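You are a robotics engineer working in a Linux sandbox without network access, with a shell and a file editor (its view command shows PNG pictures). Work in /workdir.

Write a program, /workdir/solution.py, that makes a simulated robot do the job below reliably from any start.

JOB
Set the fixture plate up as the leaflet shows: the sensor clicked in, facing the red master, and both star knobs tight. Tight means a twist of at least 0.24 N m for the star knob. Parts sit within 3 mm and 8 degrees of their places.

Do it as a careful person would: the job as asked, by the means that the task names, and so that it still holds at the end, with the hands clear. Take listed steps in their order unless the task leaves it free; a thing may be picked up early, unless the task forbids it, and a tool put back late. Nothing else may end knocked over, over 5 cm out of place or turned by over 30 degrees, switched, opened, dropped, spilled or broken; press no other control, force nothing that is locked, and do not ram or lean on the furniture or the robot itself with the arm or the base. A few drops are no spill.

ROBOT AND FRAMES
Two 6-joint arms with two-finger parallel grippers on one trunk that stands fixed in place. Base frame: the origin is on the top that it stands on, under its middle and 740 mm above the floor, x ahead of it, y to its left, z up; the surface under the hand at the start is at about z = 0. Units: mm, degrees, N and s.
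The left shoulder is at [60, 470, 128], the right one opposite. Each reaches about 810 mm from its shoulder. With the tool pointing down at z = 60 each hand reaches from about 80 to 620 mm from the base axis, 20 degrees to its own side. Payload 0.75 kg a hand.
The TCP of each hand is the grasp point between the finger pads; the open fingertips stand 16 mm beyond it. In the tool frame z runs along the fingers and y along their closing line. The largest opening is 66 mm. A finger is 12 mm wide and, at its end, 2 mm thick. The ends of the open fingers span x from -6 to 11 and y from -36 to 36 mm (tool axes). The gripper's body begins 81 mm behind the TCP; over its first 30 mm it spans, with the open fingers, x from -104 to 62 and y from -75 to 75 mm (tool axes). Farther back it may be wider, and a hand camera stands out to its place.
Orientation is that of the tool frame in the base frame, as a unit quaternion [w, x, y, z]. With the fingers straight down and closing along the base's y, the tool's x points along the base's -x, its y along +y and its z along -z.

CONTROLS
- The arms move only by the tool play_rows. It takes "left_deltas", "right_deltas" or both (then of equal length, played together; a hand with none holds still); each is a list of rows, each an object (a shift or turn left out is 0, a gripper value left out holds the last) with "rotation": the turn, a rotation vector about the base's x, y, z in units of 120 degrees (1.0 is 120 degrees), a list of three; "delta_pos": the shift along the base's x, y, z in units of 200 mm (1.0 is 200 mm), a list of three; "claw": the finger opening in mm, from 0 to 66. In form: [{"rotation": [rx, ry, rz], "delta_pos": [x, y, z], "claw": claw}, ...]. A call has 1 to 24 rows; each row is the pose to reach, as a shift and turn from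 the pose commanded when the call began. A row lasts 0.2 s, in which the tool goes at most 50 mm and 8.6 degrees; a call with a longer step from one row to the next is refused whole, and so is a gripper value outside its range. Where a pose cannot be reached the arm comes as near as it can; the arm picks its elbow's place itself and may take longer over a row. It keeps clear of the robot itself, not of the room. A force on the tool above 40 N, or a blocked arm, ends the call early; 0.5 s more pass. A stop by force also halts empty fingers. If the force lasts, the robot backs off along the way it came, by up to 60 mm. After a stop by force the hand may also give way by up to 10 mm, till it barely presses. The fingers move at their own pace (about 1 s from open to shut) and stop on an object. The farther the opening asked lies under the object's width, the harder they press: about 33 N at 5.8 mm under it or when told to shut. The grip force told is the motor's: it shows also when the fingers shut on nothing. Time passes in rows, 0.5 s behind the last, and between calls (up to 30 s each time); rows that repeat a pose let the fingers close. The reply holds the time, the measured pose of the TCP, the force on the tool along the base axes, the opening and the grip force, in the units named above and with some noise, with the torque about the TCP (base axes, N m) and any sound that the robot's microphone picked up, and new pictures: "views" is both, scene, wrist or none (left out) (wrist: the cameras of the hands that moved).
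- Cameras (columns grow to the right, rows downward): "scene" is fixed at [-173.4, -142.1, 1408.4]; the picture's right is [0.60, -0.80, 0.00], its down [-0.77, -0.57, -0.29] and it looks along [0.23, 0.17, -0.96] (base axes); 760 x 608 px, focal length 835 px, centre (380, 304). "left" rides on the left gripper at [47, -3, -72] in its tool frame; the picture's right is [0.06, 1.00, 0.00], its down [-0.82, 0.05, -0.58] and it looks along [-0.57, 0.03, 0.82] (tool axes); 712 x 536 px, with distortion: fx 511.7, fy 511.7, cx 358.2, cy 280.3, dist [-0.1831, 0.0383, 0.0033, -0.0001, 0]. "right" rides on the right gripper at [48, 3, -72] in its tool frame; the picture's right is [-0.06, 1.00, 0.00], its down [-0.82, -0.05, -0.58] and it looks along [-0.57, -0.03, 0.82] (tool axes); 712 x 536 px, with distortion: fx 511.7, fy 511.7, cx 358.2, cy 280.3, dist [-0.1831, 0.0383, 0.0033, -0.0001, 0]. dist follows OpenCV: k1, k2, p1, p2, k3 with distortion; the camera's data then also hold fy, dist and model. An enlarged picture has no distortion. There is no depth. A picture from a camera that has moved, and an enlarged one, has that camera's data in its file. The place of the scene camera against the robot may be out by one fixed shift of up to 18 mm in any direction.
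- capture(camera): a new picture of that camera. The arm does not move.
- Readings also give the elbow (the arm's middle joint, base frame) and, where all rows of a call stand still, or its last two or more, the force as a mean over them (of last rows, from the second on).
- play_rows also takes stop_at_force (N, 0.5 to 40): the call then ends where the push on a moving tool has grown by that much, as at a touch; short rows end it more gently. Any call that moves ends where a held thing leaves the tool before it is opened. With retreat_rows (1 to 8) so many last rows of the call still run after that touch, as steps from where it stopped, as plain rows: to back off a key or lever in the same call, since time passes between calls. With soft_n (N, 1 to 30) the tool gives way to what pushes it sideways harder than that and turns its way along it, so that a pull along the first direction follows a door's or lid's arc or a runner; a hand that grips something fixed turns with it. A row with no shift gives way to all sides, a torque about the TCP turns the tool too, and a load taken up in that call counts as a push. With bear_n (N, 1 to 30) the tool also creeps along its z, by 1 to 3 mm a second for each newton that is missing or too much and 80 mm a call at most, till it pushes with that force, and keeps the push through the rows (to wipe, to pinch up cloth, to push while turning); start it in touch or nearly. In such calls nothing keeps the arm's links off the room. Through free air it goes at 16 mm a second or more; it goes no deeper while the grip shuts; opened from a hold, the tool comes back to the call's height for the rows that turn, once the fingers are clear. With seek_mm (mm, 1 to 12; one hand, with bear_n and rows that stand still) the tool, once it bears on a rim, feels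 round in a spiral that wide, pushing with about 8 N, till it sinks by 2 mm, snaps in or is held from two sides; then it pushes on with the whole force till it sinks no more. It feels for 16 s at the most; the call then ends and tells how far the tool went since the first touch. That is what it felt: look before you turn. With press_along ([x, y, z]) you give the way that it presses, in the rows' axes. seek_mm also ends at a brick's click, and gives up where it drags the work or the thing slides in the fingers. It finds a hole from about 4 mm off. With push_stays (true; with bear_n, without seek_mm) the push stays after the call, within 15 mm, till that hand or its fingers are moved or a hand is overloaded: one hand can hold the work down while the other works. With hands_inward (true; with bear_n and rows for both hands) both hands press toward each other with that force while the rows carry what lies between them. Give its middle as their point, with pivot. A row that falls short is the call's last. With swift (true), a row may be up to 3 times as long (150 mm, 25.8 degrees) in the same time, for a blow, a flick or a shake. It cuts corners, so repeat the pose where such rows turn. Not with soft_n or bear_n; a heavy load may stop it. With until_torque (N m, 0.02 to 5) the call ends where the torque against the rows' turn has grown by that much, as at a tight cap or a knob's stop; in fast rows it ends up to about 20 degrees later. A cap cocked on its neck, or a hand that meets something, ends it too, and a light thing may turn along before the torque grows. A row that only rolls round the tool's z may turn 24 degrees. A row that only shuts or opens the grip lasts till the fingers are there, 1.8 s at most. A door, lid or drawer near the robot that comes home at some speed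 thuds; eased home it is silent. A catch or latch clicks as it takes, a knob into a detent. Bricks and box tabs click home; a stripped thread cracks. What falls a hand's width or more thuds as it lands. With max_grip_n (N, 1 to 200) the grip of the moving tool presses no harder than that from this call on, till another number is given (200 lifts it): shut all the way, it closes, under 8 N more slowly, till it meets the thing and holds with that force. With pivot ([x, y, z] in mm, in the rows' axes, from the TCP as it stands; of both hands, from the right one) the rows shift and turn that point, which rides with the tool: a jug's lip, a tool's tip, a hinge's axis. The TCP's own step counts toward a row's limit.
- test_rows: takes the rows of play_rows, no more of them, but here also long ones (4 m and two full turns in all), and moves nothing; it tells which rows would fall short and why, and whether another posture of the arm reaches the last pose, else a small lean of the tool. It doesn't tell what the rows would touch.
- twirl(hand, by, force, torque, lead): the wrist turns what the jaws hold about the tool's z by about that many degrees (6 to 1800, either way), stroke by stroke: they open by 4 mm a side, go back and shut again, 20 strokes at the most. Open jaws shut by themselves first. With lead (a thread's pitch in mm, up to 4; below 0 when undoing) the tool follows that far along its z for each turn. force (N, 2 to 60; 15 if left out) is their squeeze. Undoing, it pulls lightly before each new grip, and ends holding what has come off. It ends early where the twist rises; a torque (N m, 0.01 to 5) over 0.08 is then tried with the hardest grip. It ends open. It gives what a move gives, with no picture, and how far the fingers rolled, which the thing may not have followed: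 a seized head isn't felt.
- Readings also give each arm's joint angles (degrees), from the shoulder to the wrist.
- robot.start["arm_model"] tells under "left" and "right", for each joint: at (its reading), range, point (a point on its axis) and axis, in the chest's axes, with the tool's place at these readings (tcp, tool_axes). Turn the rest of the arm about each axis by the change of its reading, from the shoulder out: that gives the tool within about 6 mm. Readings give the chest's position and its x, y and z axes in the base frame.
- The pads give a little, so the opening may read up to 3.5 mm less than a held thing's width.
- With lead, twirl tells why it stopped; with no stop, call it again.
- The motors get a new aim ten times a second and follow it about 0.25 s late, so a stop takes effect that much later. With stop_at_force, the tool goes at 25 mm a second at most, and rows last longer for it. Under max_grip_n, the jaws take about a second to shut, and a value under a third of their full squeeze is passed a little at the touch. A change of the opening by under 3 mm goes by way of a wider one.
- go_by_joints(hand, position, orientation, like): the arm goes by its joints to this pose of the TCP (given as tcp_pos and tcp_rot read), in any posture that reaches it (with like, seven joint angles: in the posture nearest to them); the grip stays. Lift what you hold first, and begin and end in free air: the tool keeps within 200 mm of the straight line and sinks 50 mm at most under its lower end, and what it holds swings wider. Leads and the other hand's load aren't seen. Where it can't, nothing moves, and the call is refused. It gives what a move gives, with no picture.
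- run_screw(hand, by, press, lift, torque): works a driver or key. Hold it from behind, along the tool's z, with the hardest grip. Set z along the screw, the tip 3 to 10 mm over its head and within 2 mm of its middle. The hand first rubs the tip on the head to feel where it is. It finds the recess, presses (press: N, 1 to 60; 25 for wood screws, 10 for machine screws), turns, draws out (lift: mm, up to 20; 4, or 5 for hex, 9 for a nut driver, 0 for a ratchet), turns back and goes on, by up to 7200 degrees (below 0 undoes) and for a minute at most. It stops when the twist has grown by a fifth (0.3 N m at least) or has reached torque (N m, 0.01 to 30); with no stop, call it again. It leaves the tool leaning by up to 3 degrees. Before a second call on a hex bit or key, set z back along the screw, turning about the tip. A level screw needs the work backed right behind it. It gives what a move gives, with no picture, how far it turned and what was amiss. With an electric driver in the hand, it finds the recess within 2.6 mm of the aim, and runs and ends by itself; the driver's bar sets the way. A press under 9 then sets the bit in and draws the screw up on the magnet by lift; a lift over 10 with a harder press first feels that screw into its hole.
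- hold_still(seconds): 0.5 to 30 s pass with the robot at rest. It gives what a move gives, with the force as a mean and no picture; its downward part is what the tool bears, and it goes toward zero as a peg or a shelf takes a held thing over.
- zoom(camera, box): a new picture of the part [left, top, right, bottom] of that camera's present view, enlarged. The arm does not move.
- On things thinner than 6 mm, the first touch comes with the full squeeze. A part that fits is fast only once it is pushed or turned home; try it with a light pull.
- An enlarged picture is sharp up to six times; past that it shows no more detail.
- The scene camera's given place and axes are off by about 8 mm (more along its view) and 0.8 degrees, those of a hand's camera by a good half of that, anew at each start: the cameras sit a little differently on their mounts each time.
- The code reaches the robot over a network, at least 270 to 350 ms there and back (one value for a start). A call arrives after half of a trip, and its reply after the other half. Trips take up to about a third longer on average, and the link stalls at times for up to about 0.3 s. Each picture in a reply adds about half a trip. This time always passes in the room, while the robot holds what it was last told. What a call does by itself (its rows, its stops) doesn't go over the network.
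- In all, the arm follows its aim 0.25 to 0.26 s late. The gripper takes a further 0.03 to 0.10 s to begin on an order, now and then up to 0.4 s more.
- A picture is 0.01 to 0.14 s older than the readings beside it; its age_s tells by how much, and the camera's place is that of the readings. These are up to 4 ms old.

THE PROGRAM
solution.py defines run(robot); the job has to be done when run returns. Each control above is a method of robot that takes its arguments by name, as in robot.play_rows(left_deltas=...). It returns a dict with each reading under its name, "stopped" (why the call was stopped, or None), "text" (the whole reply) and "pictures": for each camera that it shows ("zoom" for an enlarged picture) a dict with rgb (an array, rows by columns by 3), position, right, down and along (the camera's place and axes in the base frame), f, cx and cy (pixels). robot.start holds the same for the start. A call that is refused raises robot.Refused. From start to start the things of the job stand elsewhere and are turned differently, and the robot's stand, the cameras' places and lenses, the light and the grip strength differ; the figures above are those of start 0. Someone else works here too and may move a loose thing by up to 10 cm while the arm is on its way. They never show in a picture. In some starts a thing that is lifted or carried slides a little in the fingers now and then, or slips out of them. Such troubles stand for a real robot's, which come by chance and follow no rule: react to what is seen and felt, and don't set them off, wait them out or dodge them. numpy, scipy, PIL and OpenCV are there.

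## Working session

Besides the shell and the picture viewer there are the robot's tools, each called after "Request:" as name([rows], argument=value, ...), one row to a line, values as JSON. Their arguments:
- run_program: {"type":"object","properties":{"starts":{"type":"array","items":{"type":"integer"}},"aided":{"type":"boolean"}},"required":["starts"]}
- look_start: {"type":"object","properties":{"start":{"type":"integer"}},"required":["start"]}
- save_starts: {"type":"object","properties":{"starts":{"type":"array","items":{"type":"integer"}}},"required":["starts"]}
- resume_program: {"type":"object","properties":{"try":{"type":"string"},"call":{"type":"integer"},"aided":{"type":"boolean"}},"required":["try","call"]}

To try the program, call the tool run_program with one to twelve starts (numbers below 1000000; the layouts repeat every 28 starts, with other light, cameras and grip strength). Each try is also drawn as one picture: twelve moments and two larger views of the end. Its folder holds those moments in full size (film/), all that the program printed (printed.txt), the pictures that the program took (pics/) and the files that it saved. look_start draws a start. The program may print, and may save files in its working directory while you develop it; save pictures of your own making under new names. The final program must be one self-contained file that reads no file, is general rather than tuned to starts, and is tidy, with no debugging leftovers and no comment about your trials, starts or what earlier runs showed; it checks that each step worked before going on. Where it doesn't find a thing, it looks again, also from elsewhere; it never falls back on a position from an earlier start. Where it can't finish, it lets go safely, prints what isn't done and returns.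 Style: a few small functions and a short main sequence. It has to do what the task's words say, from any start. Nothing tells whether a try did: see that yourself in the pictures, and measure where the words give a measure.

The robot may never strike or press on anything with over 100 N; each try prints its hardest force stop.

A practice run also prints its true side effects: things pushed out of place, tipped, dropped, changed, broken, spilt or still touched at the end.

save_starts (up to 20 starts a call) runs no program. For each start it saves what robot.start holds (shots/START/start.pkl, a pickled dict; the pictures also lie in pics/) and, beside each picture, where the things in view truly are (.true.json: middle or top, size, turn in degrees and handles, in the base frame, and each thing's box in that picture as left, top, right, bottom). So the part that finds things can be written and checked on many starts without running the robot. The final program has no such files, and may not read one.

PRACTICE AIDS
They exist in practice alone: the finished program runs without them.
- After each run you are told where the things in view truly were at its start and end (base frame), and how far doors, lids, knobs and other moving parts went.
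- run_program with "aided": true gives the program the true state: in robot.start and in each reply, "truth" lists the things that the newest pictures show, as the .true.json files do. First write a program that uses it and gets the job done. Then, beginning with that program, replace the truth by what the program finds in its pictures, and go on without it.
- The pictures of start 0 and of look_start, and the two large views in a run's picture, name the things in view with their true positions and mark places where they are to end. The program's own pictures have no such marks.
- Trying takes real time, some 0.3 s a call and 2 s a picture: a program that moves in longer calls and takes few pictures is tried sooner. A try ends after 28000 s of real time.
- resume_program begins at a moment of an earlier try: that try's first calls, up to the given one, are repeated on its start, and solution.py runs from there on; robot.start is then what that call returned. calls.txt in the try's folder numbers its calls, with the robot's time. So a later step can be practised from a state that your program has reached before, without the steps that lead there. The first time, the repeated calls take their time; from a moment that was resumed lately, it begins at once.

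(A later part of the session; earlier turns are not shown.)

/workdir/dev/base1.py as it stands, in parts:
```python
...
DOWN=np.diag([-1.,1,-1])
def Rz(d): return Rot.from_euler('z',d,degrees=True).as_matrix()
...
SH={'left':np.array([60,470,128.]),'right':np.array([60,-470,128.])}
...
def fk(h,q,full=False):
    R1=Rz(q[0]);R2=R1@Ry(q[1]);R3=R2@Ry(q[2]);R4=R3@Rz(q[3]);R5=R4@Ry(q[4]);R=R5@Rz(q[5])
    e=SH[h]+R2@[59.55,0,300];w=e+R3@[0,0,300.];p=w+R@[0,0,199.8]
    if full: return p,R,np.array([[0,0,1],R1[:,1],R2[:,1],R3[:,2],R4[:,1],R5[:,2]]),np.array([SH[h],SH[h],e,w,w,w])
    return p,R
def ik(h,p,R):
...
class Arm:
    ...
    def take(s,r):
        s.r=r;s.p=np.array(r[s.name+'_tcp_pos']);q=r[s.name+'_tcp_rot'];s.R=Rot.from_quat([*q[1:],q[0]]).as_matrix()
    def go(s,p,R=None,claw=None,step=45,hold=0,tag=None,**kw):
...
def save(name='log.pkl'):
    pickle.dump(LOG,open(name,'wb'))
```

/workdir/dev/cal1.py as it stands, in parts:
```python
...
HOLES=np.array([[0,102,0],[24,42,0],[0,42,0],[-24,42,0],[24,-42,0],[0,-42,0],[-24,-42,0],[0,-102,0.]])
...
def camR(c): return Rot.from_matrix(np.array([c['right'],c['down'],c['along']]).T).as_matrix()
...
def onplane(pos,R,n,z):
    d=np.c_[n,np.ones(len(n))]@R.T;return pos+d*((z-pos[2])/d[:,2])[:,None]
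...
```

```bash
cd /workdir; cat > dev/cal2.py <<'EOF'
import sys;sys.path.insert(0,'dev')
from cal1 import *
def tool(e):
    r=e['r'];q=r[e['h']+'_tcp_rot'];return np.array(r[e['h']+'_tcp_pos']),Rot.from_quat([*q[1:],q[0]]).as_matrix()
def grav(h,q):
    p,R,A,P=fk(h,q,True);g=np.array([0,0,-9.81e-3])
    e,w=P[2],P[3]
    ms=[(1,(P[1]+e)/2*.4+e*.6,.8),(2,e+(w-e)*.35,.32),(3,e+(w-e)*.85,.41),(4,w+R[:,2]*45,.12),(5,w+R[:,2]*95,.55)]
    return np.array([sum(A[j]@np.cross(c-P[j],g*m) for k,c,m in ms if k>=j) for j in range(6)])
def load(run):
    C,out=pickle.load(open(f'tmp/{run}.pkl','rb'));D=[]
    mount={}
    for h in('left','right'):
        E=[(tool(e),c) for e,c,M,x in out if e['h']==h]
        mount[h]=(np.mean([R.T@(c['position']-p) for (p,R),c in E],0),Rot.from_matrix([R.T@camR(c) for (p,R),c in E]).mean().as_matrix())
        print('mount spread',np.std([R.T@(c['position']-p) for (p,R),c in E],0),mount[h][0])
    for e,c,M,x in out:
        h=e['h'];R=camR(c)@mount[h][1].T;p=c['position']-R@mount[h][0]
        q=ik(h,p,R);qc=ik(h,e['cp'],e['cR'])
        D.append(dict(h=h,q=q,qc=qc,g=grav(h,q),M=M,x=x,c=c,e=e))
    return C,D,mount
if __name__=='__main__':
 for run in('007_start0','007_start11'):
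  C,D,mount=load(run)
  def cam(d,x):
    o=6+(d['h']=='right')*30;y=x[o:o+30]
    q=d['q']+y[:6]+y[6:12]*d['g']+y[12:18]*np.tanh(d['g']/.05)+y[18:24]*np.tanh((d['qc']-d['q'])/.2)
    p,R=fk(d['h'],q);mp,mR=mount[d['h']]
    return p+R@(mp+y[24:27]),R@Rot.from_rotvec(y[27:30],degrees=True).as_matrix()@mR
  pri=np.r_[30,30,10,.5,1,1,np.tile(np.r_[[3]*6,[1,1,2,5,5,5],[1]*6,[1]*6,[4]*3,[.5]*3],2)]
  def res(x,each=False):
    H=HOLES.copy();H[:,0]*=1+x[4]/24;H[[0,7],1]*=1+x[5]/102
    H=H@Rz(x[3]).T+C+x[:3];r=[]
    for d in D:
        p,R=cam(d,x)
        pts=np.array([onplane(p,R,b,H[0,2]).mean(0)-H[k] for k,b in d['M']])[:,:2]
        r.append(pts.ravel()/.3)
    return r if each else np.r_[np.concatenate(r),x/pri]
  r=least_squares(res,np.zeros(66),loss='soft_l1',max_nfev=12);x=r.x
  sd=np.sqrt(np.diag(np.linalg.inv(r.jac.T@r.jac)))
  print(run,'plate',C+x[:3],x[3:6],'rms',np.sqrt(np.mean(r.fun[:-66]**2))*.3)
  for h,o in(('left',6),('right',36)):
    for n,k in zip(('off','comp','gsign','dir','mount'),range(0,30,6)):print(h,n,x[o+k:o+k+6],sd[o+k:o+k+6])
  print(np.array([np.sqrt(np.mean(a**2))*.3 for a in res(x,True)]))
EOF
python3 dev/cal2.py
```

```text
mount spread [0.23 0.22 0.16] [ 47.42  -2.9  -71.8 ]
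mount spread [0.33 0.35 0.16] [ 47.66   2.68 -71.83]
007_start0 plate [314.49  23.67  25.31] [-0.37  0.05 -0.13] rms 2.8935736037613586
left off [ 0.17 -0.34  0.13  2.34 -1.74 -0.14] [0.23 1.08 1.28 0.06 0.25 0.64]
left comp [-0.    0.18  0.08  0.31  0.02  0.  ] [1.   0.03 0.25 0.71 0.82 5.  ]
left gsign [ 0.   -0.34  0.13  0.57 -0.16  0.  ] [1.   1.02 0.96 0.07 0.05 1.  ]
left dir [-0.04  0.1   0.21  0.53  0.19 -0.57] [0.02 0.02 0.03 0.05 0.04 0.09]
left mount [ 0.29  0.19 -0.16 -0.6  -0.16 -0.31] [0.51 0.74 1.67 0.13 0.12 0.62]
right off [-0.29  2.02 -0.41 -0.36 -2.64 -1.35] [0.18 2.6  1.29 0.12 0.23 1.71]
right comp [ 0.   -0.07 -0.86 -0.27  0.33  0.  ] [1.   0.05 0.21 0.91 1.01 5.  ]
right gsign [ 0.    2.02 -0.41 -0.58  0.66 -0.  ] [1.   2.59 1.06 0.09 0.09 1.  ]
right dir [-0.   -0.21 -0.04 -0.19 -0.12 -0.5 ] [0.03 0.03 0.03 0.04 0.03 0.11]
right mount [-0.71 -0.21  0.36  0.88 -0.49 -1.21] [0.77 1.58 2.25 0.22 0.19 1.7 ]
[6.56 6.36 1.87 2.3  1.56 1.87 1.7  4.05 2.38 6.55 0.6  0.79 0.69 6.34 4.32 3.34 3.44 2.93 2.99 1.7  3.55 5.54 4.28 1.8  2.3  2.14 5.16 2.49 1.28 2.82 2.25 2.16 2.29
 3.83 2.64 4.01 1.51 1.59 1.45 1.46 1.51 2.13 1.12 4.97 4.22 3.92 2.47 1.69 2.61 1.2  1.3  2.06 1.3  1.62 2.2  1.87 1.19 1.99 1.98 2.02 3.1  5.42 2.35 2.25 1.99 2.27
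 1.77 2.14 1.09 2.85 2.31 2.5  2.28 3.   1.5  1.78 2.52 1.37 1.38 1.36]
mount spread [0.23 0.32 0.12] [ 47.32  -2.91 -71.89]
mount spread [0.57 0.41 0.16] [ 47.64   2.5  -71.92]
007_start11 plate [259.6  119.5   25.09] [-0.05  0.11 -0.03] rms 4.217255286883078
left off [ 2.18  0.04  0.01  2.7  -0.02 -0.28] [0.39 1.25 1.56 0.27 0.29 0.78]
left comp [0.   0.06 0.12 0.03 0.   0.  ] [1.   0.06 0.5  0.95 1.21 5.  ]
left gsign [ 0.    0.04  0.01  0.56 -0.05  0.  ] [1.   0.95 0.96 0.11 0.08 1.  ]
left dir [ 0.05 -0.25 -0.17  0.65  0.03 -0.14] [0.06 0.04 0.03 0.09 0.05 0.14]
left mount [ 0.08  0.06  0.   -0.26  0.41 -0.34] [1.16 1.03 2.44 0.22 0.24 0.64]
right off [-0.03  0.52 -0.3  -0.89 -1.6  -0.38] [0.21 1.34 1.55 0.14 0.26 0.93]
right comp [ 0.    0.12 -0.69 -0.05  0.05  0.  ] [1.   0.07 0.33 0.87 1.08 5.  ]
right gsign [-0.    0.52 -0.3  -0.16 -0.72  0.  ] [1.   1.12 1.02 0.06 0.24 1.  ]
right dir [ 0.04 -0.49 -0.16 -0.15 -0.16 -0.16] [0.02 0.05 0.04 0.05 0.05 0.09]
right mount [-0.15  0.24  0.08 -0.93 -0.22 -0.58] [0.75 1.08 2.34 0.21 0.17 0.89]
[8.34 2.94 3.67 4.72 5.12 9.4  5.21 3.13 1.87 9.42 8.46 2.74 5.56 2.9  2.38 4.65 4.59 2.36 2.94 7.46 3.25 2.16 2.25 2.11 6.09 3.15 3.01 4.92 4.32 5.13 3.38 8.75 3.79
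 3.54 3.92 3.16 5.06 7.47 1.14 8.34 4.57 2.73 2.37 0.92 0.97 4.66 2.63 2.22 2.57 3.98 4.41 0.56 1.36 1.09 2.23 2.   1.83 1.02 1.03 1.35 3.87 3.42 2.07 2.53 3.4 ]
```

```bash
cd /workdir; sed -i "s/loss='soft_l1',max_nfev=12/max_nfev=10,x_scale='jac',method='lm' if 0 else 'trf',diff_step=None/; s/np.zeros(66),/np.full(66,.01),/" dev/cal2.py; cat > dev/cal3.py <<'EOF'
import sys;sys.path.insert(0,'dev')
from cal2 import *
for run in('007_start0',):
  C,D,mount=load(run)
  for d in D:
    if len(d['M'])<6:continue
    h=d['h'];x=d['x'];c=d['c']
    R=Rot.from_rotvec(x[3:6]).as_matrix()@camR(c)@mount[h][1].T;p=c['position']+x[:3]-R@mount[h][0]-[10,20,-5]
    qt=ik(h,p,R)
    if qt is None: continue
    print(h[0],len(d['M']),d['q'].round(0),'dq',(qt-d['q']).round(1),'cmd',(d['qc']-d['q']).round(1),'g',d['g'][1:5].round(1))
EOF
python3 dev/cal3.py | awk 'NR%2==0'; time python3 dev/cal2.py | grep -v "^ "
```

```text
mount spread [0.33 0.35 0.16] [ 47.66   2.68 -71.83]
r 7 [ 68.  29.  58.  -3.  83. 123.] dq [-0.1  0.4  0.9 -0.8 -1.6 -3.1] cmd [-0.4 -0.9 -0.2  1.  -0.4 -0.5] g [7.4 3.4 0.  0.1]
r 8 [61. 22. 74.  3. 75. 60.] dq [-0.6  1.7 -1.4 -0.5 -0.4 -3.7] cmd [ 0.  -0.4 -0.2 -0.1 -0.   0. ] g [ 6.8  3.4 -0.   0.1]
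r 8 [ 76.  13.  84. -14.  77.  38.] dq [-1.   2.  -1.9 -0.6 -0.4 -4. ] cmd [ 0.4 -0.5  0.2 -0.9 -0.   0.6] g [5.9 3.4 0.1 0.1]
r 7 [ 57.  36.  37.  17. 104.  53.] dq [-0.5  2.4 -2.7 -0.4  0.3 -3.3] cmd [ 0.   1.5 -2.7  0.2  1.3  0.5] g [ 7.7  3.2 -0.2  0. ]
r 7 [ 57.  36.  37.  17. 104.  53.] dq [-0.4  2.3 -2.4 -0.5  0.1 -3.3] cmd [ 0.1  1.4 -2.2  0.1  1.1  0.4] g [ 7.7  3.2 -0.2  0. ]
r 6 [ 74.  11.  98. -24.  54.  25.] dq [-0.9  2.4 -2.8 -0.1 -0.  -4.4] cmd [ 0.2 -0.1 -0.3 -1.4 -0.3  1.3] g [5.6 3.3 0.2 0.1]
r 8 [71. 12. 81. -7. 79. 39.] dq [-0.9  1.9 -1.6 -0.5 -0.5 -4. ] cmd [ 0.5 -0.3  0.  -0.7 -0.3  0.8] g [5.8 3.4 0.1 0.1]
r 7 [ 74.  43.  38. -13. 101. 139.] dq [ 0.  -0.2  1.7 -0.9 -1.8 -2.7] cmd [-0.3  0.  -0.1  1.  -1.1  0.2] g [ 8.2  3.3  0.1 -0. ]
r 6 [ 61.  -1. 121. -17.  18. -77.] dq [ 1.2  2.6 -2.3 -3.9  0.1  0.9] cmd [ 0.7  0.1  1.3 -7.8 -3.5  7.9] g [4.3 3.3 0.  0.4]
r 6 [60. 31. 61. 11. 83. 44.] dq [-0.5  2.3 -2.3 -0.6  0.1 -3.5] cmd [ 0.2  1.2 -1.5  0.1  0.1  0. ] g [ 7.5  3.4 -0.1  0.1]
r 7 [60. 31. 61. 11. 83. 44.] dq [-0.4  2.3 -2.4 -0.7  0.2 -3.4] cmd [ 0.2  1.  -1.4 -0.   0.5 -0.1] g [ 7.5  3.4 -0.1  0.1]
r 7 [69. 22. 81. -7. 69. 46.] dq [-0.9  2.1 -2.2 -0.4  0.  -4. ] cmd [-0.2 -0.1 -1.  -0.1  0.1  0.3] g [6.7 3.3 0.1 0.1]
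r 6 [ 69.  23.  75. -16.  76. -77.] dq [ 0.6  2.9 -3.2 -1.1  0.5 -2.5] cmd [ 0.3 -2.   2.2 -1.2 -3.   0.9] g [6.8 3.4 0.1 0.1]
r 6 [ 55.  15.  79.   7.  76. -56.] dq [ 0.5  3.1 -3.5 -0.8  0.4 -2.5] cmd [ 0.5 -1.6  1.3 -1.2 -2.2  0.7] g [ 6.1  3.4 -0.1  0.1]
r 6 [66. 34. 60.  1. 77. 40.] dq [-0.6  2.7 -3.4 -0.5  0.8 -3.7] cmd [ 0.1  1.3 -2.5 -0.3  1.   0.2] g [ 7.7  3.4 -0.   0.1]
r 7 [ 64.  22.  73.   0.  69. 134.] dq [-0.   0.6  0.8 -0.8 -1.6 -3. ] cmd [-0.5 -1.5  1.3  1.3 -1.8 -0.9] g [ 6.8  3.5 -0.   0.2]
r 7 [ 64.  22.  74.   0.  69. 134.] dq [ 0.   0.6  0.7 -0.8 -1.5 -3. ] cmd [-0.5 -1.4  0.1  1.3 -1.2 -1. ] g [ 6.8  3.5 -0.   0.2]
l 7 [-43.  23.  64. -20. 102.   3.] dq [-2.  -3.   5.4  3.7 -7.1 -1.9] cmd [-0.1 -1.4 -0.   0.2 -0.1  0.4] g [ 6.7  3.2  0.2 -0.1]
l 6 [-49.   5. 105. -22.  55.   4.] dq [-2.5 -1.6  3.   3.8 -6.3 -3.3] cmd [ 0.4 -0.7  0.  -0.2 -0.1  0.3] g [5.  3.3 0.2 0.1]
l 6 [-49.   5. 106. -22.  55.   3.] dq [-2.5 -1.6  3.   3.9 -6.3 -3.4] cmd [ 0.3 -0.6 -0.5  0.1  0.2  0.4] g [5.  3.3 0.2 0.1]
l 6 [ -61.   36.   57.   -5.   90. -115.] dq [-1.9 -1.3  3.4  2.4 -5.9 -2.5] cmd [ 0.4 -0.5  0.5 -1.3 -1.2  0.7] g [ 7.8  3.3  0.  -0. ]
l 6 [ -63.   38.   52.   -3.   85. -151.] dq [-1.8 -1.4  3.6  2.3 -6.2 -2.4] cmd [ 0.1 -1.3  2.1 -0.9 -2.5  0.1] g [8.  3.4 0.  0.1]
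l 8 [-68.   9.  93.  12.  66. -52.] dq [-2.8 -0.9  2.4  4.  -4.9 -4.3] cmd [ 0.1 -0.4  0.2 -0.2 -0.5  0.3] g [ 5.5  3.4 -0.1  0.1]
l 6 [-68.  36.  58.  20.  89.  81.] dq [-1.9 -2.6  5.7  3.2 -7.7 -3.8] cmd [-0.1 -0.6  0.5  1.1 -1.1 -0.6] g [ 7.8  3.3 -0.2 -0. ]
l 6 [-59.  17.  86.  -1.  68. -38.] dq [-2.5 -1.2  2.9  3.7 -5.6 -3.6] cmd [ 0.   0.5 -1.3 -0.4  0.5  0.4] g [6.2 3.3 0.  0.1]
l 8 [-57.  36.  40.   0. 101. 102.] dq [-1.7 -4.3  8.6  2.8 -9.4 -2.5] cmd [-0.2 -2.5  3.2  0.6 -2.8  0.1] g [ 7.8  3.3 -0.   0. ]
l 7 [-71.   9.  96.  21.  64.  -7.] dq [-2.9 -1.1  3.   4.7 -5.3 -5.1] cmd [-0.7 -0.9  0.   1.   0.2 -1.3] g [ 5.5  3.3 -0.2  0.1]
l 6 [-57.  22.  78.  -7.  77. -34.] dq [-2.4 -1.5  3.3  3.5 -6.  -3.2] cmd [-0.2  0.5 -1.  -0.2  0.3 -0. ] g [6.7 3.3 0.1 0. ]
l 7 [-49.  30.  63. -12.  92.  90.] dq [-1.6 -3.   6.1  2.8 -8.4 -1.8] cmd [-0.2 -0.6  1.1  0.6 -1.5  0.2] g [ 7.3  3.3  0.1 -0. ]
l 6 [-69.  33.  46.  15. 106.  58.] dq [-2.2 -3.6  7.2  3.  -8.3 -3.9] cmd [-0.7 -2.5  1.7  1.2 -1.4 -0.5] g [ 7.5  3.2 -0.1 -0.1]
l 7 [-61.  13.  80.   9.  90.  40.] dq [-2.3 -2.2  4.3  3.4 -6.7 -3.5] cmd [-0.6 -1.4  1.   1.3 -0.7 -0.7] g [ 5.8  3.3 -0.1 -0. ]
l 8 [-66.  10.  97.   4.  54. -59.] dq [-2.8 -0.8  2.1  4.3 -4.9 -4.4] cmd [ 0.4 -0.9 -0.4 -0.8  0.3  0.7] g [ 5.6  3.4 -0.   0.2]
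l 6 [ -57.   40.   39.   -9.   93. -144.] dq [-2.  -0.7  2.6  2.8 -4.9 -2.3] cmd [ 0.5 -2.1  3.4 -1.2 -2.9  0.6] g [8.1 3.3 0.1 0.1]
l 6 [ -57.   40.   38.   -9.   94. -144.] dq [-1.9 -1.8  4.4  2.6 -6.2 -2.1] cmd [ 0.5 -2.4  4.  -1.2 -3.1  0.7] g [8.1 3.3 0.1 0.1]
mount spread [0.23 0.22 0.16] [ 47.42  -2.9  -71.8 ]
mount spread [0.33 0.35 0.16] [ 47.66   2.68 -71.83]
007_start0 plate [309.33  -5.18  31.29] [-0.93 -0.01  0.01] rms 0.16974609578324165
left off [-1.94  0.5   0.04  2.65 -4.51 -1.69] [0.03 0.95 0.97 0.01 0.03 0.49]
left comp [-0.   -0.01 -0.14  0.11  0.3  -0.  ] [1.   0.01 0.06 0.17 0.18 5.  ]
left gsign [0.   0.06 0.   0.04 0.   0.  ] [1.   0.95 0.95 0.01 0.01 1.  ]
left dir [ 0.02 -0.01  0.02  0.06  0.05  0.06] [0.01 0.   0.01 0.01 0.01 0.02]
left mount [ 1.22 -1.43  1.91 -0.75  0.06 -0.03] [0.13 0.43 0.41 0.03 0.03 0.49]
right off [-0.86  0.44 -0.11 -0.67 -0.16 -2.92] [0.03 0.95 0.97 0.02 0.03 0.49]
right comp [-0.   -0.02 -0.01  0.   -0.12 -0.  ] [1.   0.01 0.05 0.16 0.16 5.  ]
right gsign [-0.    0.05 -0.01 -0.01  0.03 -0.  ] [1.   0.95 0.95 0.01 0.01 1.  ]
right dir [ 0.01  0.01  0.01  0.01 -0.01  0.01] [0.01 0.01 0.   0.01 0.01 0.02]
right mount [-5.23 -4.34  2.89 -0.14  0.26 -0.03] [0.14 0.39 0.4  0.04 0.04 0.49]
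[0.19 0.11 0.23 0.14 0.09 0.07 0.07 0.08 0.11 0.04 0.07 0.15 0.13 0.18 0.12 0.08 0.14 0.12 0.1  0.11 0.15 0.13 0.05 0.1  0.14 0.12 0.07 0.05 0.07 0.14 0.09 0.16 0.13
mount spread [0.23 0.32 0.12] [ 47.32  -2.91 -71.89]
mount spread [0.57 0.41 0.16] [ 47.64   2.5  -71.92]
007_start11 plate [253.32 100.02  27.77] [-0.09 -0.01  0.07] rms 0.18335215530338406
left off [-1.61  1.11 -0.32  4.72 -1.28 -4.6 ] [0.04 0.95 0.97 0.02 0.05 0.49]
left comp [ 0.   -0.08 -0.    0.1   0.71  0.  ] [1.   0.01 0.08 0.19 0.19 5.  ]
left gsign [-0.    0.12 -0.04  0.01 -0.01 -0.  ] [1.   0.95 0.95 0.01 0.02 1.  ]
left dir [-0.01 -0.01  0.   -0.01  0.03  0.02] [0.01 0.01 0.   0.01 0.01 0.02]
left mount [ 4.86 -0.03 -5.41  0.12  0.46 -0.13] [0.18 0.48 0.53 0.04 0.04 0.49]
right off [ 0.5   0.65  0.57 -1.65 -1.78 -0.06] [0.03 0.95 0.98 0.01 0.06 0.49]
right comp [ 0.   -0.05 -0.11  0.28  0.89  0.  ] [1.   0.01 0.06 0.17 0.23 5.  ]
right gsign [-0.    0.07  0.06 -0.01 -0.03  0.  ] [1.   0.95 0.95 0.01 0.03 1.  ]
right dir [ 0.01  0.01  0.01 -0.03 -0.    0.02] [0.01 0.   0.01 0.01 0.01 0.02]
right mount [-4.71  5.03  2.39  0.2   0.28 -0.07] [0.15 0.39 0.52 0.04 0.03 0.49]
[0.27 0.14 0.12 0.12 0.27 0.18 0.12 0.14 0.27 0.21 0.12 0.1  0.2  0.22 0.18 0.14 0.15 0.17 0.2  0.08 0.32 0.1  0.13 0.09 0.26 0.19 0.13 0.08 0.07 0.1  0.15 0.14 0.27
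real	1m26.227s
user	1m23.258s
sys	0m0.139s
```

```bash
cd /workdir; cat dev/base1.py > solution.py; cat >> solution.py <<'EOF'
def run(robot):
    A=Arm(robot,'right')
    for P,yaw in(([300,-100,90],30),([150,-300,90],0)):
        r=robot.go_by_joints(hand='right',position=P,orientation=list(np.roll(Rot.from_matrix(Rz(yaw)@DOWN).as_quat(),1)))
        A.take(r);A.cp=np.array(P,float);A.cR=Rz(yaw)@DOWN
        print(r['text'][-400:] if yaw else '')
        q0=ik('right',A.cp,A.cR)
        def rep(tag):
            q=ik('right',A.p,A.R);print(tag,'q-q0',q-q0,'qc-q',ik('right',A.cp,A.cR)-q,A.r['right_contact_force'],A.r['clock'])
        rep('gbj')
        for t in(1,5):
            A.take(robot.hold_still(seconds=t));rep('hold')
        for a in [3,3.2,3.4,3.2,3,2.6,2.2,1.8,1.4,1,0.6,0.2,-.2,-.4,-3,0,3,2,1,0]:
            p,R=fk('right',q0+a*np.array([1,-1,1,1,1,1]));A.go(p,R);rep('%5.1f'%a)
        A.take(robot.hold_still(seconds=3));rep('hold')
    r=robot.play_rows(right_deltas=[{'delta_pos':[0.2*i,0.1*i,0]} for i in range(1,16)]);print(r['text'][:300],'...',r['text'][-300:],r['stopped'],[k for k in r])
    print(robot.test_rows(right_deltas=[{'delta_pos':[0,0,0]},{'delta_pos':[1,0,0]}]))
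EOF
```

```text
(no output)
```

Request:
run_program(starts=[11])

```text
start 11: the program ran to its end; ended at 74 s after 50 calls; force stops 0; side effects: fx leaflet is still touched; picture: runs/008_start11/film.png
truly, at the start (base frame, mm): rest pin middle [78.0, 236.0, 12.0], turned -87.0 degrees; rest pin middle [128.0, 79.0, 12.0], turned -177.0 degrees; rest pin middle [335.0, 586.0, 12.0], turned 24.0 degrees; heel post middle [68.0, 296.0, 27.0], turned 121.0 degrees; heel post middle [249.0, 476.0, 27.0], turned -29.0 degrees; orange corner locator middle [52.0, 97.0, 12.0], turned 98.0 degrees; blue corner locator middle [352.0, 209.0, 12.0], turned 125.0 degrees; blue corner locator middle [272.0, 413.0, 12.0], turned -34.0 degrees; blue corner locator middle [136.0, 207.0, 12.0], turned 142.0 degrees; sensor holder middle [350.0, 319.0, 14.0], turned 35.0 degrees; setting master middle [360.0, -116.0, 26.0], turned -103.0 degrees; clamp strap middle [129.0, -21.0, 6.0], turned 134.0 degrees; clamp strap middle [248.0, -108.0, 6.0], turned 87.0 degrees; part sensor middle [357.0, 69.0, 21.0], turned 96.0 degrees; star knob middle [150.0, -131.0, 13.0], turned -23.0 degrees; star knob middle [22.0, -202.0, 13.0], turned -158.0 degrees
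truly, at the end (base frame, mm): rest pin middle [78.0, 236.0, 12.0], turned -87.0 degrees; rest pin middle [128.0, 79.0, 12.0], turned -177.0 degrees; rest pin middle [335.0, 586.0, 12.0], turned 24.0 degrees; heel post middle [68.0, 296.0, 27.0], turned 121.0 degrees; heel post middle [249.0, 476.0, 27.0], turned -29.0 degrees; orange corner locator middle [52.0, 97.0, 12.0], turned 98.0 degrees; blue corner locator middle [352.0, 209.0, 12.0], turned 125.0 degrees; blue corner locator middle [272.0, 413.0, 12.0], turned -34.0 degrees; blue corner locator middle [136.0, 207.0, 12.0], turned 142.0 degrees; sensor holder middle [350.0, 319.0, 14.0], turned 35.0 degrees; setting master middle [360.0, -116.0, 26.0], turned -103.0 degrees; clamp strap middle [129.0, -21.0, 6.0], turned 134.0 degrees; clamp strap middle [248.0, -108.0, 6.0], turned 87.0 degrees; part sensor middle [357.0, 69.0, 21.0], turned 96.0 degrees; star knob middle [150.0, -131.0, 13.0], turned -23.0 degrees; star knob middle [22.0, -202.0, 13.0], turned -158.0 degrees
] [-1.2, -0.7, -1.7] 57.9
 -0.2 q-q0 [ 0.19  0.15  0.84 -0.19 -0.18  0.16] qc-q [-0.39  0.05 -1.04 -0.01 -0.02 -0.36] [-1.8, -2.2, -0.3] 59.0
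 -0.4 q-q0 [-0.23  0.59  0.42 -0.25 -0.34 -0.23] qc-q [-0.17 -0.19 -0.82 -0.15 -0.06 -0.17] [-1.7, -3.1, -0.6] 60.0
 -3.0 q-q0 [-2.52  2.85 -1.99 -2.95 -2.78 -2.25] qc-q [-0.48  0.15 -1.01 -0.05 -0.22 -0.75] [-1.6, -2.6, -0.3] 61.1
  0.0 q-q0 [-0.17  0.67 -0.1  -0.47 -0.28 -0.19] qc-q [ 0.17 -0.67  0.1   0.47  0.28  0.19] [1.8, 3.6, -0.8] 62.2
  3.0 q-q0 [ 2.9  -3.16  3.12  2.71  3.46  3.14] qc-q [ 0.1   0.16 -0.12  0.29 -0.46 -0.14] [2.7, 2.9, 0.5] 63.2
  2.0 q-q0 [ 2.24 -2.54  3.02  1.99  2.67  2.3 ] qc-q [-0.24  0.54 -1.02  0.01 -0.67 -0.3 ] [-1.2, -1.7, -0.6] 64.3
  1.0 q-q0 [ 0.58 -1.44  2.04  1.34  1.57  0.57] qc-q [ 0.42  0.44 -1.04 -0.34 -0.57  0.43] [-2.1, -2.2, -0.5] 65.3
  0.0 q-q0 [ 0.15 -0.43  0.99  0.04  0.35  0.14] qc-q [-0.15  0.43 -0.99 -0.04 -0.35 -0.14] [-1.9, -2.2, -0.3] 66.4
hold q-q0 [ 0.15 -0.41  0.92 -0.13  0.21  0.21] qc-q [-0.15  0.41 -0.92  0.13 -0.21 -0.21] [-1.6, -2.7, -0.6] 70.3
clock: 73.4
left_tcp_pos: [316.2, 439.0, 312.0]
left_tcp_rot: [-0.007, 0.0, 1.0, 0.001]
left_contact_force: [1.0, -0.1, -0.3]
left_ft_torque: [-0.01, 0.02, -0.02]
left_width: 66.2
left_grasp_force: 0.1
left_joint angles: [7.0, -16.5, 0.0, 91.3, 0.0, 106.1, 6.9]
left_elbow: [35.0, 472.5, 433.3]
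right ... 22.7]
right hand out of reach, approached as far as the arm can: row 10 (row 10: the arm is stretched; short by 29.0 mm and 0.0 degrees)
right joints allow a turn about the tool's z of: [130.0, -210.0]
chest position: [-0.3, 0.2, 128.1]
chest axes: [[1.0, 0.0, 0.0], [0.0, 1.0, 0.0], [0.0, 0.0, 1.0]] None ['stopped', 'text', 'clock', 'left_tcp_pos', 'left_tcp_rot', 'left_contact_force', 'left_ft_torque', 'left_width', 'left_grasp_force', 'left_joint angles', 'left_elbow', 'right_tcp_pos', 'right_tcp_rot', 'right_contact_force', 'right_ft_torque', 'right_width', 'right_grasp_force', 'right_joint angles', 'right_elbow', 'right hand out of reach, approached as far as the arm can', "right joints allow a turn about the tool's z of", 'chest position', 'chest axes', 'pictures']
{'stopped': None, 'text': 'right hand would fall short: row 2 (row 2: the arm is stretched; short by 200.0 mm and 0.0 degrees; no clear posture reaches the last pose from here)', 'right hand would fall short': 'row 2 (row 2: the arm is stretched; short by 200.0 mm and 0.0 degrees; no clear posture reaches the last pose from here)', 'pictures': {}}
```

```bash
cd /workdir; cat $(ls -d runs/* | tail -1)/printed.txt
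```

```text
3.3]
right_tcp_pos: [297.0, -103.9, 84.2]
right_tcp_rot: [-0.009, -0.26, 0.966, -0.008]
right_contact_force: [-3.4, -4.2, 0.0]
right_ft_torque: [-0.12, 0.09, 0.04]
right_width: 65.9
right_grasp_force: 0.0
right_joint angles: [57.1, 20.3, 0.0, 90.2, 0.1, 71.0, 26.9]
right_elbow: [146.7, -335.4, 388.9]
chest position: [-0.3, 0.2, 128.1]
chest axes: [[1.0, 0.0, 0.0], [0.0, 1.0, 0.0], [0.0, 0.0, 1.0]]
gbj q-q0 [ 0.05  0.36  0.62  0.01  0.39 -0.08] qc-q [-0.05 -0.36 -0.62 -0.01 -0.39  0.08] [-3.4, -4.2, 0.0] 2.1
hold q-q0 [ 0.03  0.44  0.48  0.01  0.46 -0.11] qc-q [-0.03 -0.44 -0.48 -0.01 -0.46  0.11] [-2.9, -4.2, 0.3] 3.9
hold q-q0 [ 0.05  0.49  0.36  0.02  0.37 -0.08] qc-q [-0.05 -0.49 -0.36 -0.02 -0.37  0.08] [-1.2, -2.5, 0.4] 9.8
  3.0 q-q0 [ 3.03 -1.11  2.78  2.9   2.88  2.63] qc-q [-0.03 -1.89  0.22  0.1   0.12  0.37] [2.2, 5.2, -1.5] 10.8
  3.2 q-q0 [ 3.16 -1.62  3.46  2.92  2.86  2.86] qc-q [ 0.04 -1.58 -0.26  0.28  0.34  0.34] [2.8, 4.1, -1.5] 11.9
  3.4 q-q0 [ 3.21 -1.61  3.38  3.28  3.24  3.28] qc-q [ 0.19 -1.79  0.02  0.12  0.16  0.12] [3.9, 5.0, -0.1] 13.0
  3.2 q-q0 [ 3.18 -1.67  3.41  3.27  3.27  3.25] qc-q [ 0.02 -1.53 -0.21 -0.07 -0.07 -0.05] [0.4, -0.3, -1.4] 14.0
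  3.0 q-q0 [ 3.17 -1.58  3.21  3.27  3.06  3.24] qc-q [-0.17 -1.42 -0.21 -0.27 -0.06 -0.24] [2.0, 3.6, -0.1] 15.1
  2.6 q-q0 [ 2.64 -1.65  3.19  2.79  2.94  2.52] qc-q [-0.04 -0.95 -0.59 -0.19 -0.34  0.08] [-1.0, -2.6, -1.1] 16.2
  2.2 q-q0 [ 2.29 -1.67  2.67  2.35  2.59  2.32] qc-q [-0.09 -0.53 -0.47 -0.15 -0.39 -0.12] [-2.2, -3.4, -0.4] 17.2
  1.8 q-q0 [ 1.6  -1.36  2.27  2.15  2.21  1.8 ] qc-q [ 0.2  -0.44 -0.47 -0.35 -0.41 -0.  ] [-2.2, -4.7, -0.7] 18.3
  1.4 q-q0 [ 1.4  -0.95  1.8   1.46  1.95  1.24] qc-q [ 0.   -0.45 -0.4  -0.06 -0.55  0.16] [-1.3, -4.1, -0.9] 19.4
  1.0 q-q0 [ 0.93 -0.61  1.44  1.28  1.64  0.97] qc-q [ 0.07 -0.39 -0.44 -0.28 -0.64  0.03] [-2.2, -3.3, 0.1] 20.4
  0.6 q-q0 [ 0.64 -0.37  1.31  0.6   1.18  0.9 ] qc-q [-0.04 -0.23 -0.71 -0.   -0.58 -0.3 ] [-2.5, -4.2, 0.0] 21.5
  0.2 q-q0 [ 0.05  0.19  0.68  0.6   0.79 -0.16] qc-q [ 0.15 -0.39 -0.48 -0.4  -0.59  0.36] [-2.3, -4.1, 0.1] 22.6
 -0.2 q-q0 [-0.05  0.6   0.25 -0.07  0.44 -0.04] qc-q [-0.15 -0.4  -0.45 -0.13 -0.64 -0.16] [-2.6, -3.3, 0.6] 23.6
 -0.4 q-q0 [-0.3   0.8   0.13 -0.23  0.03 -0.24] qc-q [-0.1  -0.4  -0.53 -0.17 -0.43 -0.16] [-3.7, -3.6, 0.1] 24.7
 -3.0 q-q0 [-3.09  3.35 -2.26 -2.72 -2.58 -3.1 ] qc-q [ 0.09 -0.35 -0.74 -0.28 -0.42  0.1 ] [-2.4, -3.9, 0.6] 25.9
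  0.0 q-q0 [ 0.22  1.78  0.04 -0.25 -0.37 -0.07] qc-q [-0.22 -1.78 -0.04  0.25  0.37  0.07] [3.0, 4.4, -1.2] 26.9
  3.0 q-q0 [ 2.84 -1.29  3.25  2.98  2.51  2.51] qc-q [ 0.16 -1.71 -0.25  0.02  0.49  0.49] [2.3, 3.3, -1.5] 28.0
  2.0 q-q0 [ 2.12 -1.34  3.3   2.02  1.63  2.34] qc-q [-0.12 -0.66 -1.3  -0.02  0.37 -0.34] [-0.7, -0.7, -0.8] 29.1
  1.0 q-q0 [ 1.04 -0.73  1.79  1.46  1.42  1.02] qc-q [-0.04 -0.27 -0.79 -0.46 -0.42 -0.02] [-2.3, -3.3, 1.2] 30.2
  0.0 q-q0 [-0.03  0.29  0.82  0.01  0.27 -0.05] qc-q [ 0.03 -0.29 -0.82 -0.01 -0.27  0.05] [-2.2, -3.5, 0.2] 31.5
hold q-q0 [ 0.    0.3   0.78 -0.06  0.05  0.01] qc-q [-0.   -0.3  -0.78  0.06 -0.05 -0.01] [-0.9, -1.1, 1.2] 35.4

gbj q-q0 [-0.1   0.68 -0.08 -0.14  0.12 -0.27] qc-q [ 0.1  -0.68  0.08  0.14 -0.12  0.27] [1.6, 2.6, 0.6] 37.4
hold q-q0 [-0.    0.51  0.08 -0.13  0.12 -0.17] qc-q [ 0.   -0.51 -0.08  0.13 -0.12  0.17] [1.5, 2.2, 0.1] 39.3
hold q-q0 [ 0.02  0.44  0.2  -0.14  0.07 -0.26] qc-q [-0.02 -0.44 -0.2   0.14 -0.07  0.26] [1.4, 1.9, -0.2] 45.1
  3.0 q-q0 [ 2.77 -2.29  2.92  2.83  2.58  2.92] qc-q [ 0.23 -0.71  0.08  0.17  0.42  0.08] [0.6, 3.3, 0.1] 46.2
  3.2 q-q0 [ 3.27 -2.78  3.35  3.02  2.83  3.22] qc-q [-0.07 -0.42 -0.15  0.18  0.37 -0.02] [1.7, 3.0, 0.2] 47.3
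  3.4 q-q0 [ 3.47 -3.13  3.59  3.1   3.08  3.41] qc-q [-0.07 -0.27 -0.19  0.3   0.32 -0.01] [0.9, 1.6, 0.2] 48.3
  3.2 q-q0 [ 3.61 -3.03  3.59  3.    3.18  3.59] qc-q [-0.41 -0.17 -0.39  0.2   0.02 -0.39] [-0.7, -1.8, -1.5] 49.4
  3.0 q-q0 [ 3.39 -2.79  3.51  3.04  3.19  3.23] qc-q [-0.39 -0.21 -0.51 -0.04 -0.19 -0.23] [-2.0, -1.6, 0.1] 50.4
  2.6 q-q0 [ 2.69 -2.52  3.16  2.99  3.03  2.66] qc-q [-0.09 -0.08 -0.56 -0.39 -0.43 -0.06] [-1.8, -2.7, -0.4] 51.5
  2.2 q-q0 [ 2.59 -2.14  2.77  2.3   2.76  2.75] qc-q [-0.39 -0.06 -0.57 -0.1  -0.56 -0.55] [-1.9, -3.1, -0.2] 52.6
  1.8 q-q0 [ 1.64 -1.54  2.45  2.18  2.11  1.37] qc-q [ 0.16 -0.26 -0.65 -0.38 -0.31  0.43] [-1.4, -1.7, 0.3] 53.6
  1.4 q-q0 [ 1.63 -1.54  2.03  1.83  1.85  1.51] qc-q [-0.23  0.14 -0.63 -0.43 -0.45 -0.11] [-0.7, -2.6, 0.0] 54.7
  1.0 q-q0 [ 1.53 -0.75  1.6   0.98  1.25  1.55] qc-q [-0.53 -0.25 -0.6   0.02 -0.25 -0.55] [-2.1, -2.5, -0.9] 55.8
  0.6 q-q0 [ 1.29 -0.61  1.4   0.69  0.8   1.32] qc-q [-0.69  0.01 -0.8  -0.09 -0.2  -0.72] [-0.8, -1.8, -0.8] 56.8
  0.2 q-q0 [ 0.42 -0.3   1.06  0.55  0.27  0.29] qc-q [-0.22  0.1  -0.86 -0.35 -0.07 -0.09] [-1.2, -0.7, -1.7] 57.9
 -0.2 q-q0 [ 0.19  0.15  0.84 -0.19 -0.18  0.16] qc-q [-0.39  0.05 -1.04 -0.01 -0.02 -0.36] [-1.8, -2.2, -0.3] 59.0
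 -0.4 q-q0 [-0.23  0.59  0.42 -0.25 -0.34 -0.23] qc-q [-0.17 -0.19 -0.82 -0.15 -0.06 -0.17] [-1.7, -3.1, -0.6] 60.0
 -3.0 q-q0 [-2.52  2.85 -1.99 -2.95 -2.78 -2.25] qc-q [-0.48  0.15 -1.01 -0.05 -0.22 -0.75] [-1.6, -2.6, -0.3] 61.1
  0.0 q-q0 [-0.17  0.67 -0.1  -0.47 -0.28 -0.19] qc-q [ 0.17 -0.67  0.1   0.47  0.28  0.19] [1.8, 3.6, -0.8] 62.2
  3.0 q-q0 [ 2.9  -3.16  3.12  2.71  3.46  3.14] qc-q [ 0.1   0.16 -0.12  0.29 -0.46 -0.14] [2.7, 2.9, 0.5] 63.2
  2.0 q-q0 [ 2.24 -2.54  3.02  1.99  2.67  2.3 ] qc-q [-0.24  0.54 -1.02  0.01 -0.67 -0.3 ] [-1.2, -1.7, -0.6] 64.3
  1.0 q-q0 [ 0.58 -1.44  2.04  1.34  1.57  0.57] qc-q [ 0.42  0.44 -1.04 -0.34 -0.57  0.43] [-2.1, -2.2, -0.5] 65.3
  0.0 q-q0 [ 0.15 -0.43  0.99  0.04  0.35  0.14] qc-q [-0.15  0.43 -0.99 -0.04 -0.35 -0.14] [-1.9, -2.2, -0.3] 66.4
hold q-q0 [ 0.15 -0.41  0.92 -0.13  0.21  0.21] qc-q [-0.15  0.41 -0.92  0.13 -0.21 -0.21] [-1.6, -2.7, -0.6] 70.3
clock: 73.4
left_tcp_pos: [316.2, 439.0, 312.0]
left_tcp_rot: [-0.007, 0.0, 1.0, 0.001]
left_contact_force: [1.0, -0.1, -0.3]
left_ft_torque: [-0.01, 0.02, -0.02]
left_width: 66.2
left_grasp_force: 0.1
left_joint angles: [7.0, -16.5, 0.0, 91.3, 0.0, 106.1, 6.9]
left_elbow: [35.0, 472.5, 433.3]
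right ... 22.7]
right hand out of reach, approached as far as the arm can: row 10 (row 10: the arm is stretched; short by 29.0 mm and 0.0 degrees)
right joints allow a turn about the tool's z of: [130.0, -210.0]
chest position: [-0.3, 0.2, 128.1]
chest axes: [[1.0, 0.0, 0.0], [0.0, 1.0, 0.0], [0.0, 0.0, 1.0]] None ['stopped', 'text', 'clock', 'left_tcp_pos', 'left_tcp_rot', 'left_contact_force', 'left_ft_torque', 'left_width', 'left_grasp_force', 'left_joint angles', 'left_elbow', 'right_tcp_pos', 'right_tcp_rot', 'right_contact_force', 'right_ft_torque', 'right_width', 'right_grasp_force', 'right_joint angles', 'right_elbow', 'right hand out of reach, approached as far as the arm can', "right joints allow a turn about the tool's z of", 'chest position', 'chest axes', 'pictures']
{'stopped': None, 'text': 'right hand would fall short: row 2 (row 2: the arm is stretched; short by 200.0 mm and 0.0 degrees; no clear posture reaches the last pose from here)', 'right hand would fall short': 'row 2 (row 2: the arm is stretched; short by 200.0 mm and 0.0 degrees; no clear posture reaches the last pose from here)', 'pictures': {}}
```

```bash
cd /workdir; cat dev/base1.py > solution.py; cat >> solution.py <<'EOF'
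def run(robot):
    A=Arm(robot,'right')
    P=np.array([300,-120,90.]);yaw=30
    r=robot.go_by_joints(hand='right',position=list(P),orientation=list(np.roll(Rot.from_matrix(Rz(yaw)@DOWN).as_quat(),1)))
    A.take(r);A.cp=np.array(P,float);A.cR=Rz(yaw)@DOWN
    u=(P-SH['right'])*[1,1,0];u/=np.linalg.norm(u);B=np.array([u,np.cross([0,0,1],u),[0,0,1]])
    out=[]
    def rep(tag):
        out.append(np.r_[B@(A.cp-P),B@(A.p-P),B@Rot.from_matrix(A.R@A.cR.T).as_rotvec(degrees=True),B@A.r['right_contact_force'],A.r['clock']])
    rep('')
    for i in range(6): A.go(P);rep('')
    for i in range(3): A.go(P,hold=4);rep('')
    for k in (1,0,2):
        for i in list(range(1,16))+list(range(14,-1,-1)): A.go(P+B[k]*i*.5);rep('')
    for i in range(8):
        A.go(P+[0,0,20]);A.go(P);rep('')
    np.save('o.npy',out)
EOF
```

```text
(no output)
```

Request:
run_program(starts=[11])

```text
start 11: the program ran to its end; ended at 127 s after 116 calls; force stops 0; side effects: none; picture: runs/009_start11/film.png
truly, at the start (base frame, mm): rest pin middle [78.0, 236.0, 12.0], turned -87.0 degrees; rest pin middle [128.0, 79.0, 12.0], turned -177.0 degrees; rest pin middle [335.0, 586.0, 12.0], turned 24.0 degrees; heel post middle [68.0, 296.0, 27.0], turned 121.0 degrees; heel post middle [249.0, 476.0, 27.0], turned -29.0 degrees; orange corner locator middle [52.0, 97.0, 12.0], turned 98.0 degrees; blue corner locator middle [352.0, 209.0, 12.0], turned 125.0 degrees; blue corner locator middle [272.0, 413.0, 12.0], turned -34.0 degrees; blue corner locator middle [136.0, 207.0, 12.0], turned 142.0 degrees; sensor holder middle [350.0, 319.0, 14.0], turned 35.0 degrees; setting master middle [360.0, -116.0, 26.0], turned -103.0 degrees; clamp strap middle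 [129.0, -21.0, 6.0], turned 134.0 degrees; clamp strap middle [248.0, -108.0, 6.0], turned 87.0 degrees; part sensor middle [357.0, 69.0, 21.0], turned 96.0 degrees; star knob middle [150.0, -131.0, 13.0], turned -23.0 degrees; star knob middle [22.0, -202.0, 13.0], turned -158.0 degrees
truly, at the end (base frame, mm): rest pin middle [78.0, 236.0, 12.0], turned -87.0 degrees; rest pin middle [128.0, 79.0, 12.0], turned -177.0 degrees; rest pin middle [335.0, 586.0, 12.0], turned 24.0 degrees; heel post middle [68.0, 296.0, 27.0], turned 121.0 degrees; heel post middle [249.0, 476.0, 27.0], turned -29.0 degrees; orange corner locator middle [52.0, 97.0, 12.0], turned 98.0 degrees; blue corner locator middle [352.0, 209.0, 12.0], turned 125.0 degrees; blue corner locator middle [272.0, 413.0, 12.0], turned -34.0 degrees; blue corner locator middle [136.0, 207.0, 12.0], turned 142.0 degrees; sensor holder middle [350.0, 319.0, 14.0], turned 35.0 degrees; setting master middle [357.0, -205.0, 26.0], turned -100.0 degrees; clamp strap middle [129.0, -21.0, 6.0], turned 134.0 degrees; clamp strap middle [248.0, -108.0, 6.0], turned 87.0 degrees; part sensor middle [357.0, 69.0, 21.0], turned 96.0 degrees; star knob middle [150.0, -131.0, 13.0], turned -23.0 degrees; star knob middle [22.0, -202.0, 13.0], turned -158.0 degrees
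```

```bash
cd /workdir; python3 -c "import matplotlib" ; python3 - <<'EOF'
import numpy as np,glob
np.set_printoptions(precision=1,suppress=True,linewidth=200)
o=np.load(sorted(glob.glob('runs/*'))[-1]+'/o.npy')
for name,a,b in(('same',0,10),('tang',10,40),('rad',40,70),('z',70,100),('updown',100,108)):
    print(name)
    for k in range(3): print(' ',k,o[a:b,3+k]-o[a:b,k])
EOF
```

```text
same
  0 [-5.  -4.7 -4.5 -4.4 -4.4 -4.3 -4.2 -4.  -3.8 -3.5]
  1 [-0.1 -0.2 -0.2 -0.2 -0.1 -0.1 -0.1 -0.1 -0.1  0.1]
  2 [-6.1 -6.1 -6.  -6.  -6.  -6.  -6.  -6.  -6.  -5.9]
tang
  0 [-3.5 -3.4 -3.4 -3.3 -3.1 -3.2 -3.1 -3.  -2.6 -2.8 -2.8 -2.7 -2.8 -2.7 -2.7 -2.7 -2.7 -2.6 -2.6 -2.5 -2.5 -2.5 -2.4 -2.4 -2.6 -2.8 -2.8 -2.6 -2.7 -2.8]
  1 [-0.4 -0.8 -1.3 -1.6 -1.8 -0.8 -1.3 -1.2 -1.1 -0.7 -1.2 -1.7 -0.5 -1.  -0.9 -0.4  0.1  0.7  1.1  1.7  1.8  2.3  1.2  1.3  1.1  0.8  0.8  1.1  0.6 -0.2]
  2 [-5.9 -5.9 -5.9 -5.9 -5.8 -5.8 -5.8 -5.8 -5.7 -6.  -6.  -6.1 -6.  -6.  -6.2 -6.2 -6.2 -6.1 -6.1 -6.1 -6.1 -6.2 -6.3 -6.4 -6.3 -6.3 -6.4 -6.4 -6.7 -6.6]
rad
  0 [-3.3 -3.8 -4.3 -4.4 -4.7 -3.6 -2.7 -3.1 -3.4 -3.7 -3.9 -4.2 -4.1 -4.3 -4.4 -3.7 -3.4 -2.8 -2.3 -1.9 -1.7 -1.4 -1.6 -2.1 -1.7 -2.  -1.6 -1.2 -2.1 -2. ]
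  1 [-0.2 -0.2 -0.2 -0.2 -0.2 -0.2 -0.1 -0.1 -0.1 -0.1 -0.1 -0.2 -0.2 -0.1 -0.1 -0.  -0.2 -0.2 -0.2 -0.2 -0.2 -0.1 -0.3 -0.  -0.1 -0.2 -0.2 -0.3 -0.3 -0.3]
  2 [ -6.6  -6.6  -6.5  -6.5  -6.5  -6.4  -6.2  -6.2  -6.1  -5.6  -5.5  -5.3  -5.4  -5.3  -5.3  -5.2  -5.5  -5.5  -5.6  -5.7  -6.4  -6.5  -6.9  -8.   -8.1  -9.2  -9.2  -9.3 -10.2 -10.8]
z
  0 [-2.1 -2.2 -2.2 -2.6 -2.4 -2.5 -2.7 -2.9 -3.5 -3.5 -3.7 -4.4 -4.1 -4.  -4.  -3.9 -3.8 -3.6 -3.5 -3.7 -3.2 -2.8 -2.8 -2.8 -2.9 -2.9 -2.8 -2.7 -2.4 -2.4]
  1 [-0.2 -0.3 -0.3 -0.3 -0.3 -0.4 -0.4 -0.3 -0.2 -0.2 -0.4 -0.3 -0.2 -0.3 -0.2 -0.3 -0.2 -0.2 -0.1 -0.5 -0.4 -0.2 -0.1 -0.1 -0.3 -0.3 -0.3 -0.4 -0.3 -0.3]
  2 [-11.4 -11.8 -12.1 -12.4 -12.8 -13.1 -13.4 -13.5 -13.7 -14.  -14.4 -14.5 -14.7 -14.8 -15.  -14.2 -13.2 -12.5 -11.8 -11.3 -10.8 -10.   -9.5  -9.   -9.2  -8.7  -8.9  -8.5  -8.1  -7.6]
updown
  0 [-0.7 -2.2 -3.1 -1.7 -3.6 -3.7 -2.3 -1.1]
  1 [-0.2  1.2  1.4  1.5  0.9  1.   0.6  0.8]
  2 [-1.6 -3.8 -5.2 -1.8 -2.3 -1.9 -2.2 -1.2]Traceback (most recent call last):
  File "<string>", line 1, in <module>
    import matplotlib
ModuleNotFoundError: No module named 'matplotlib'
```

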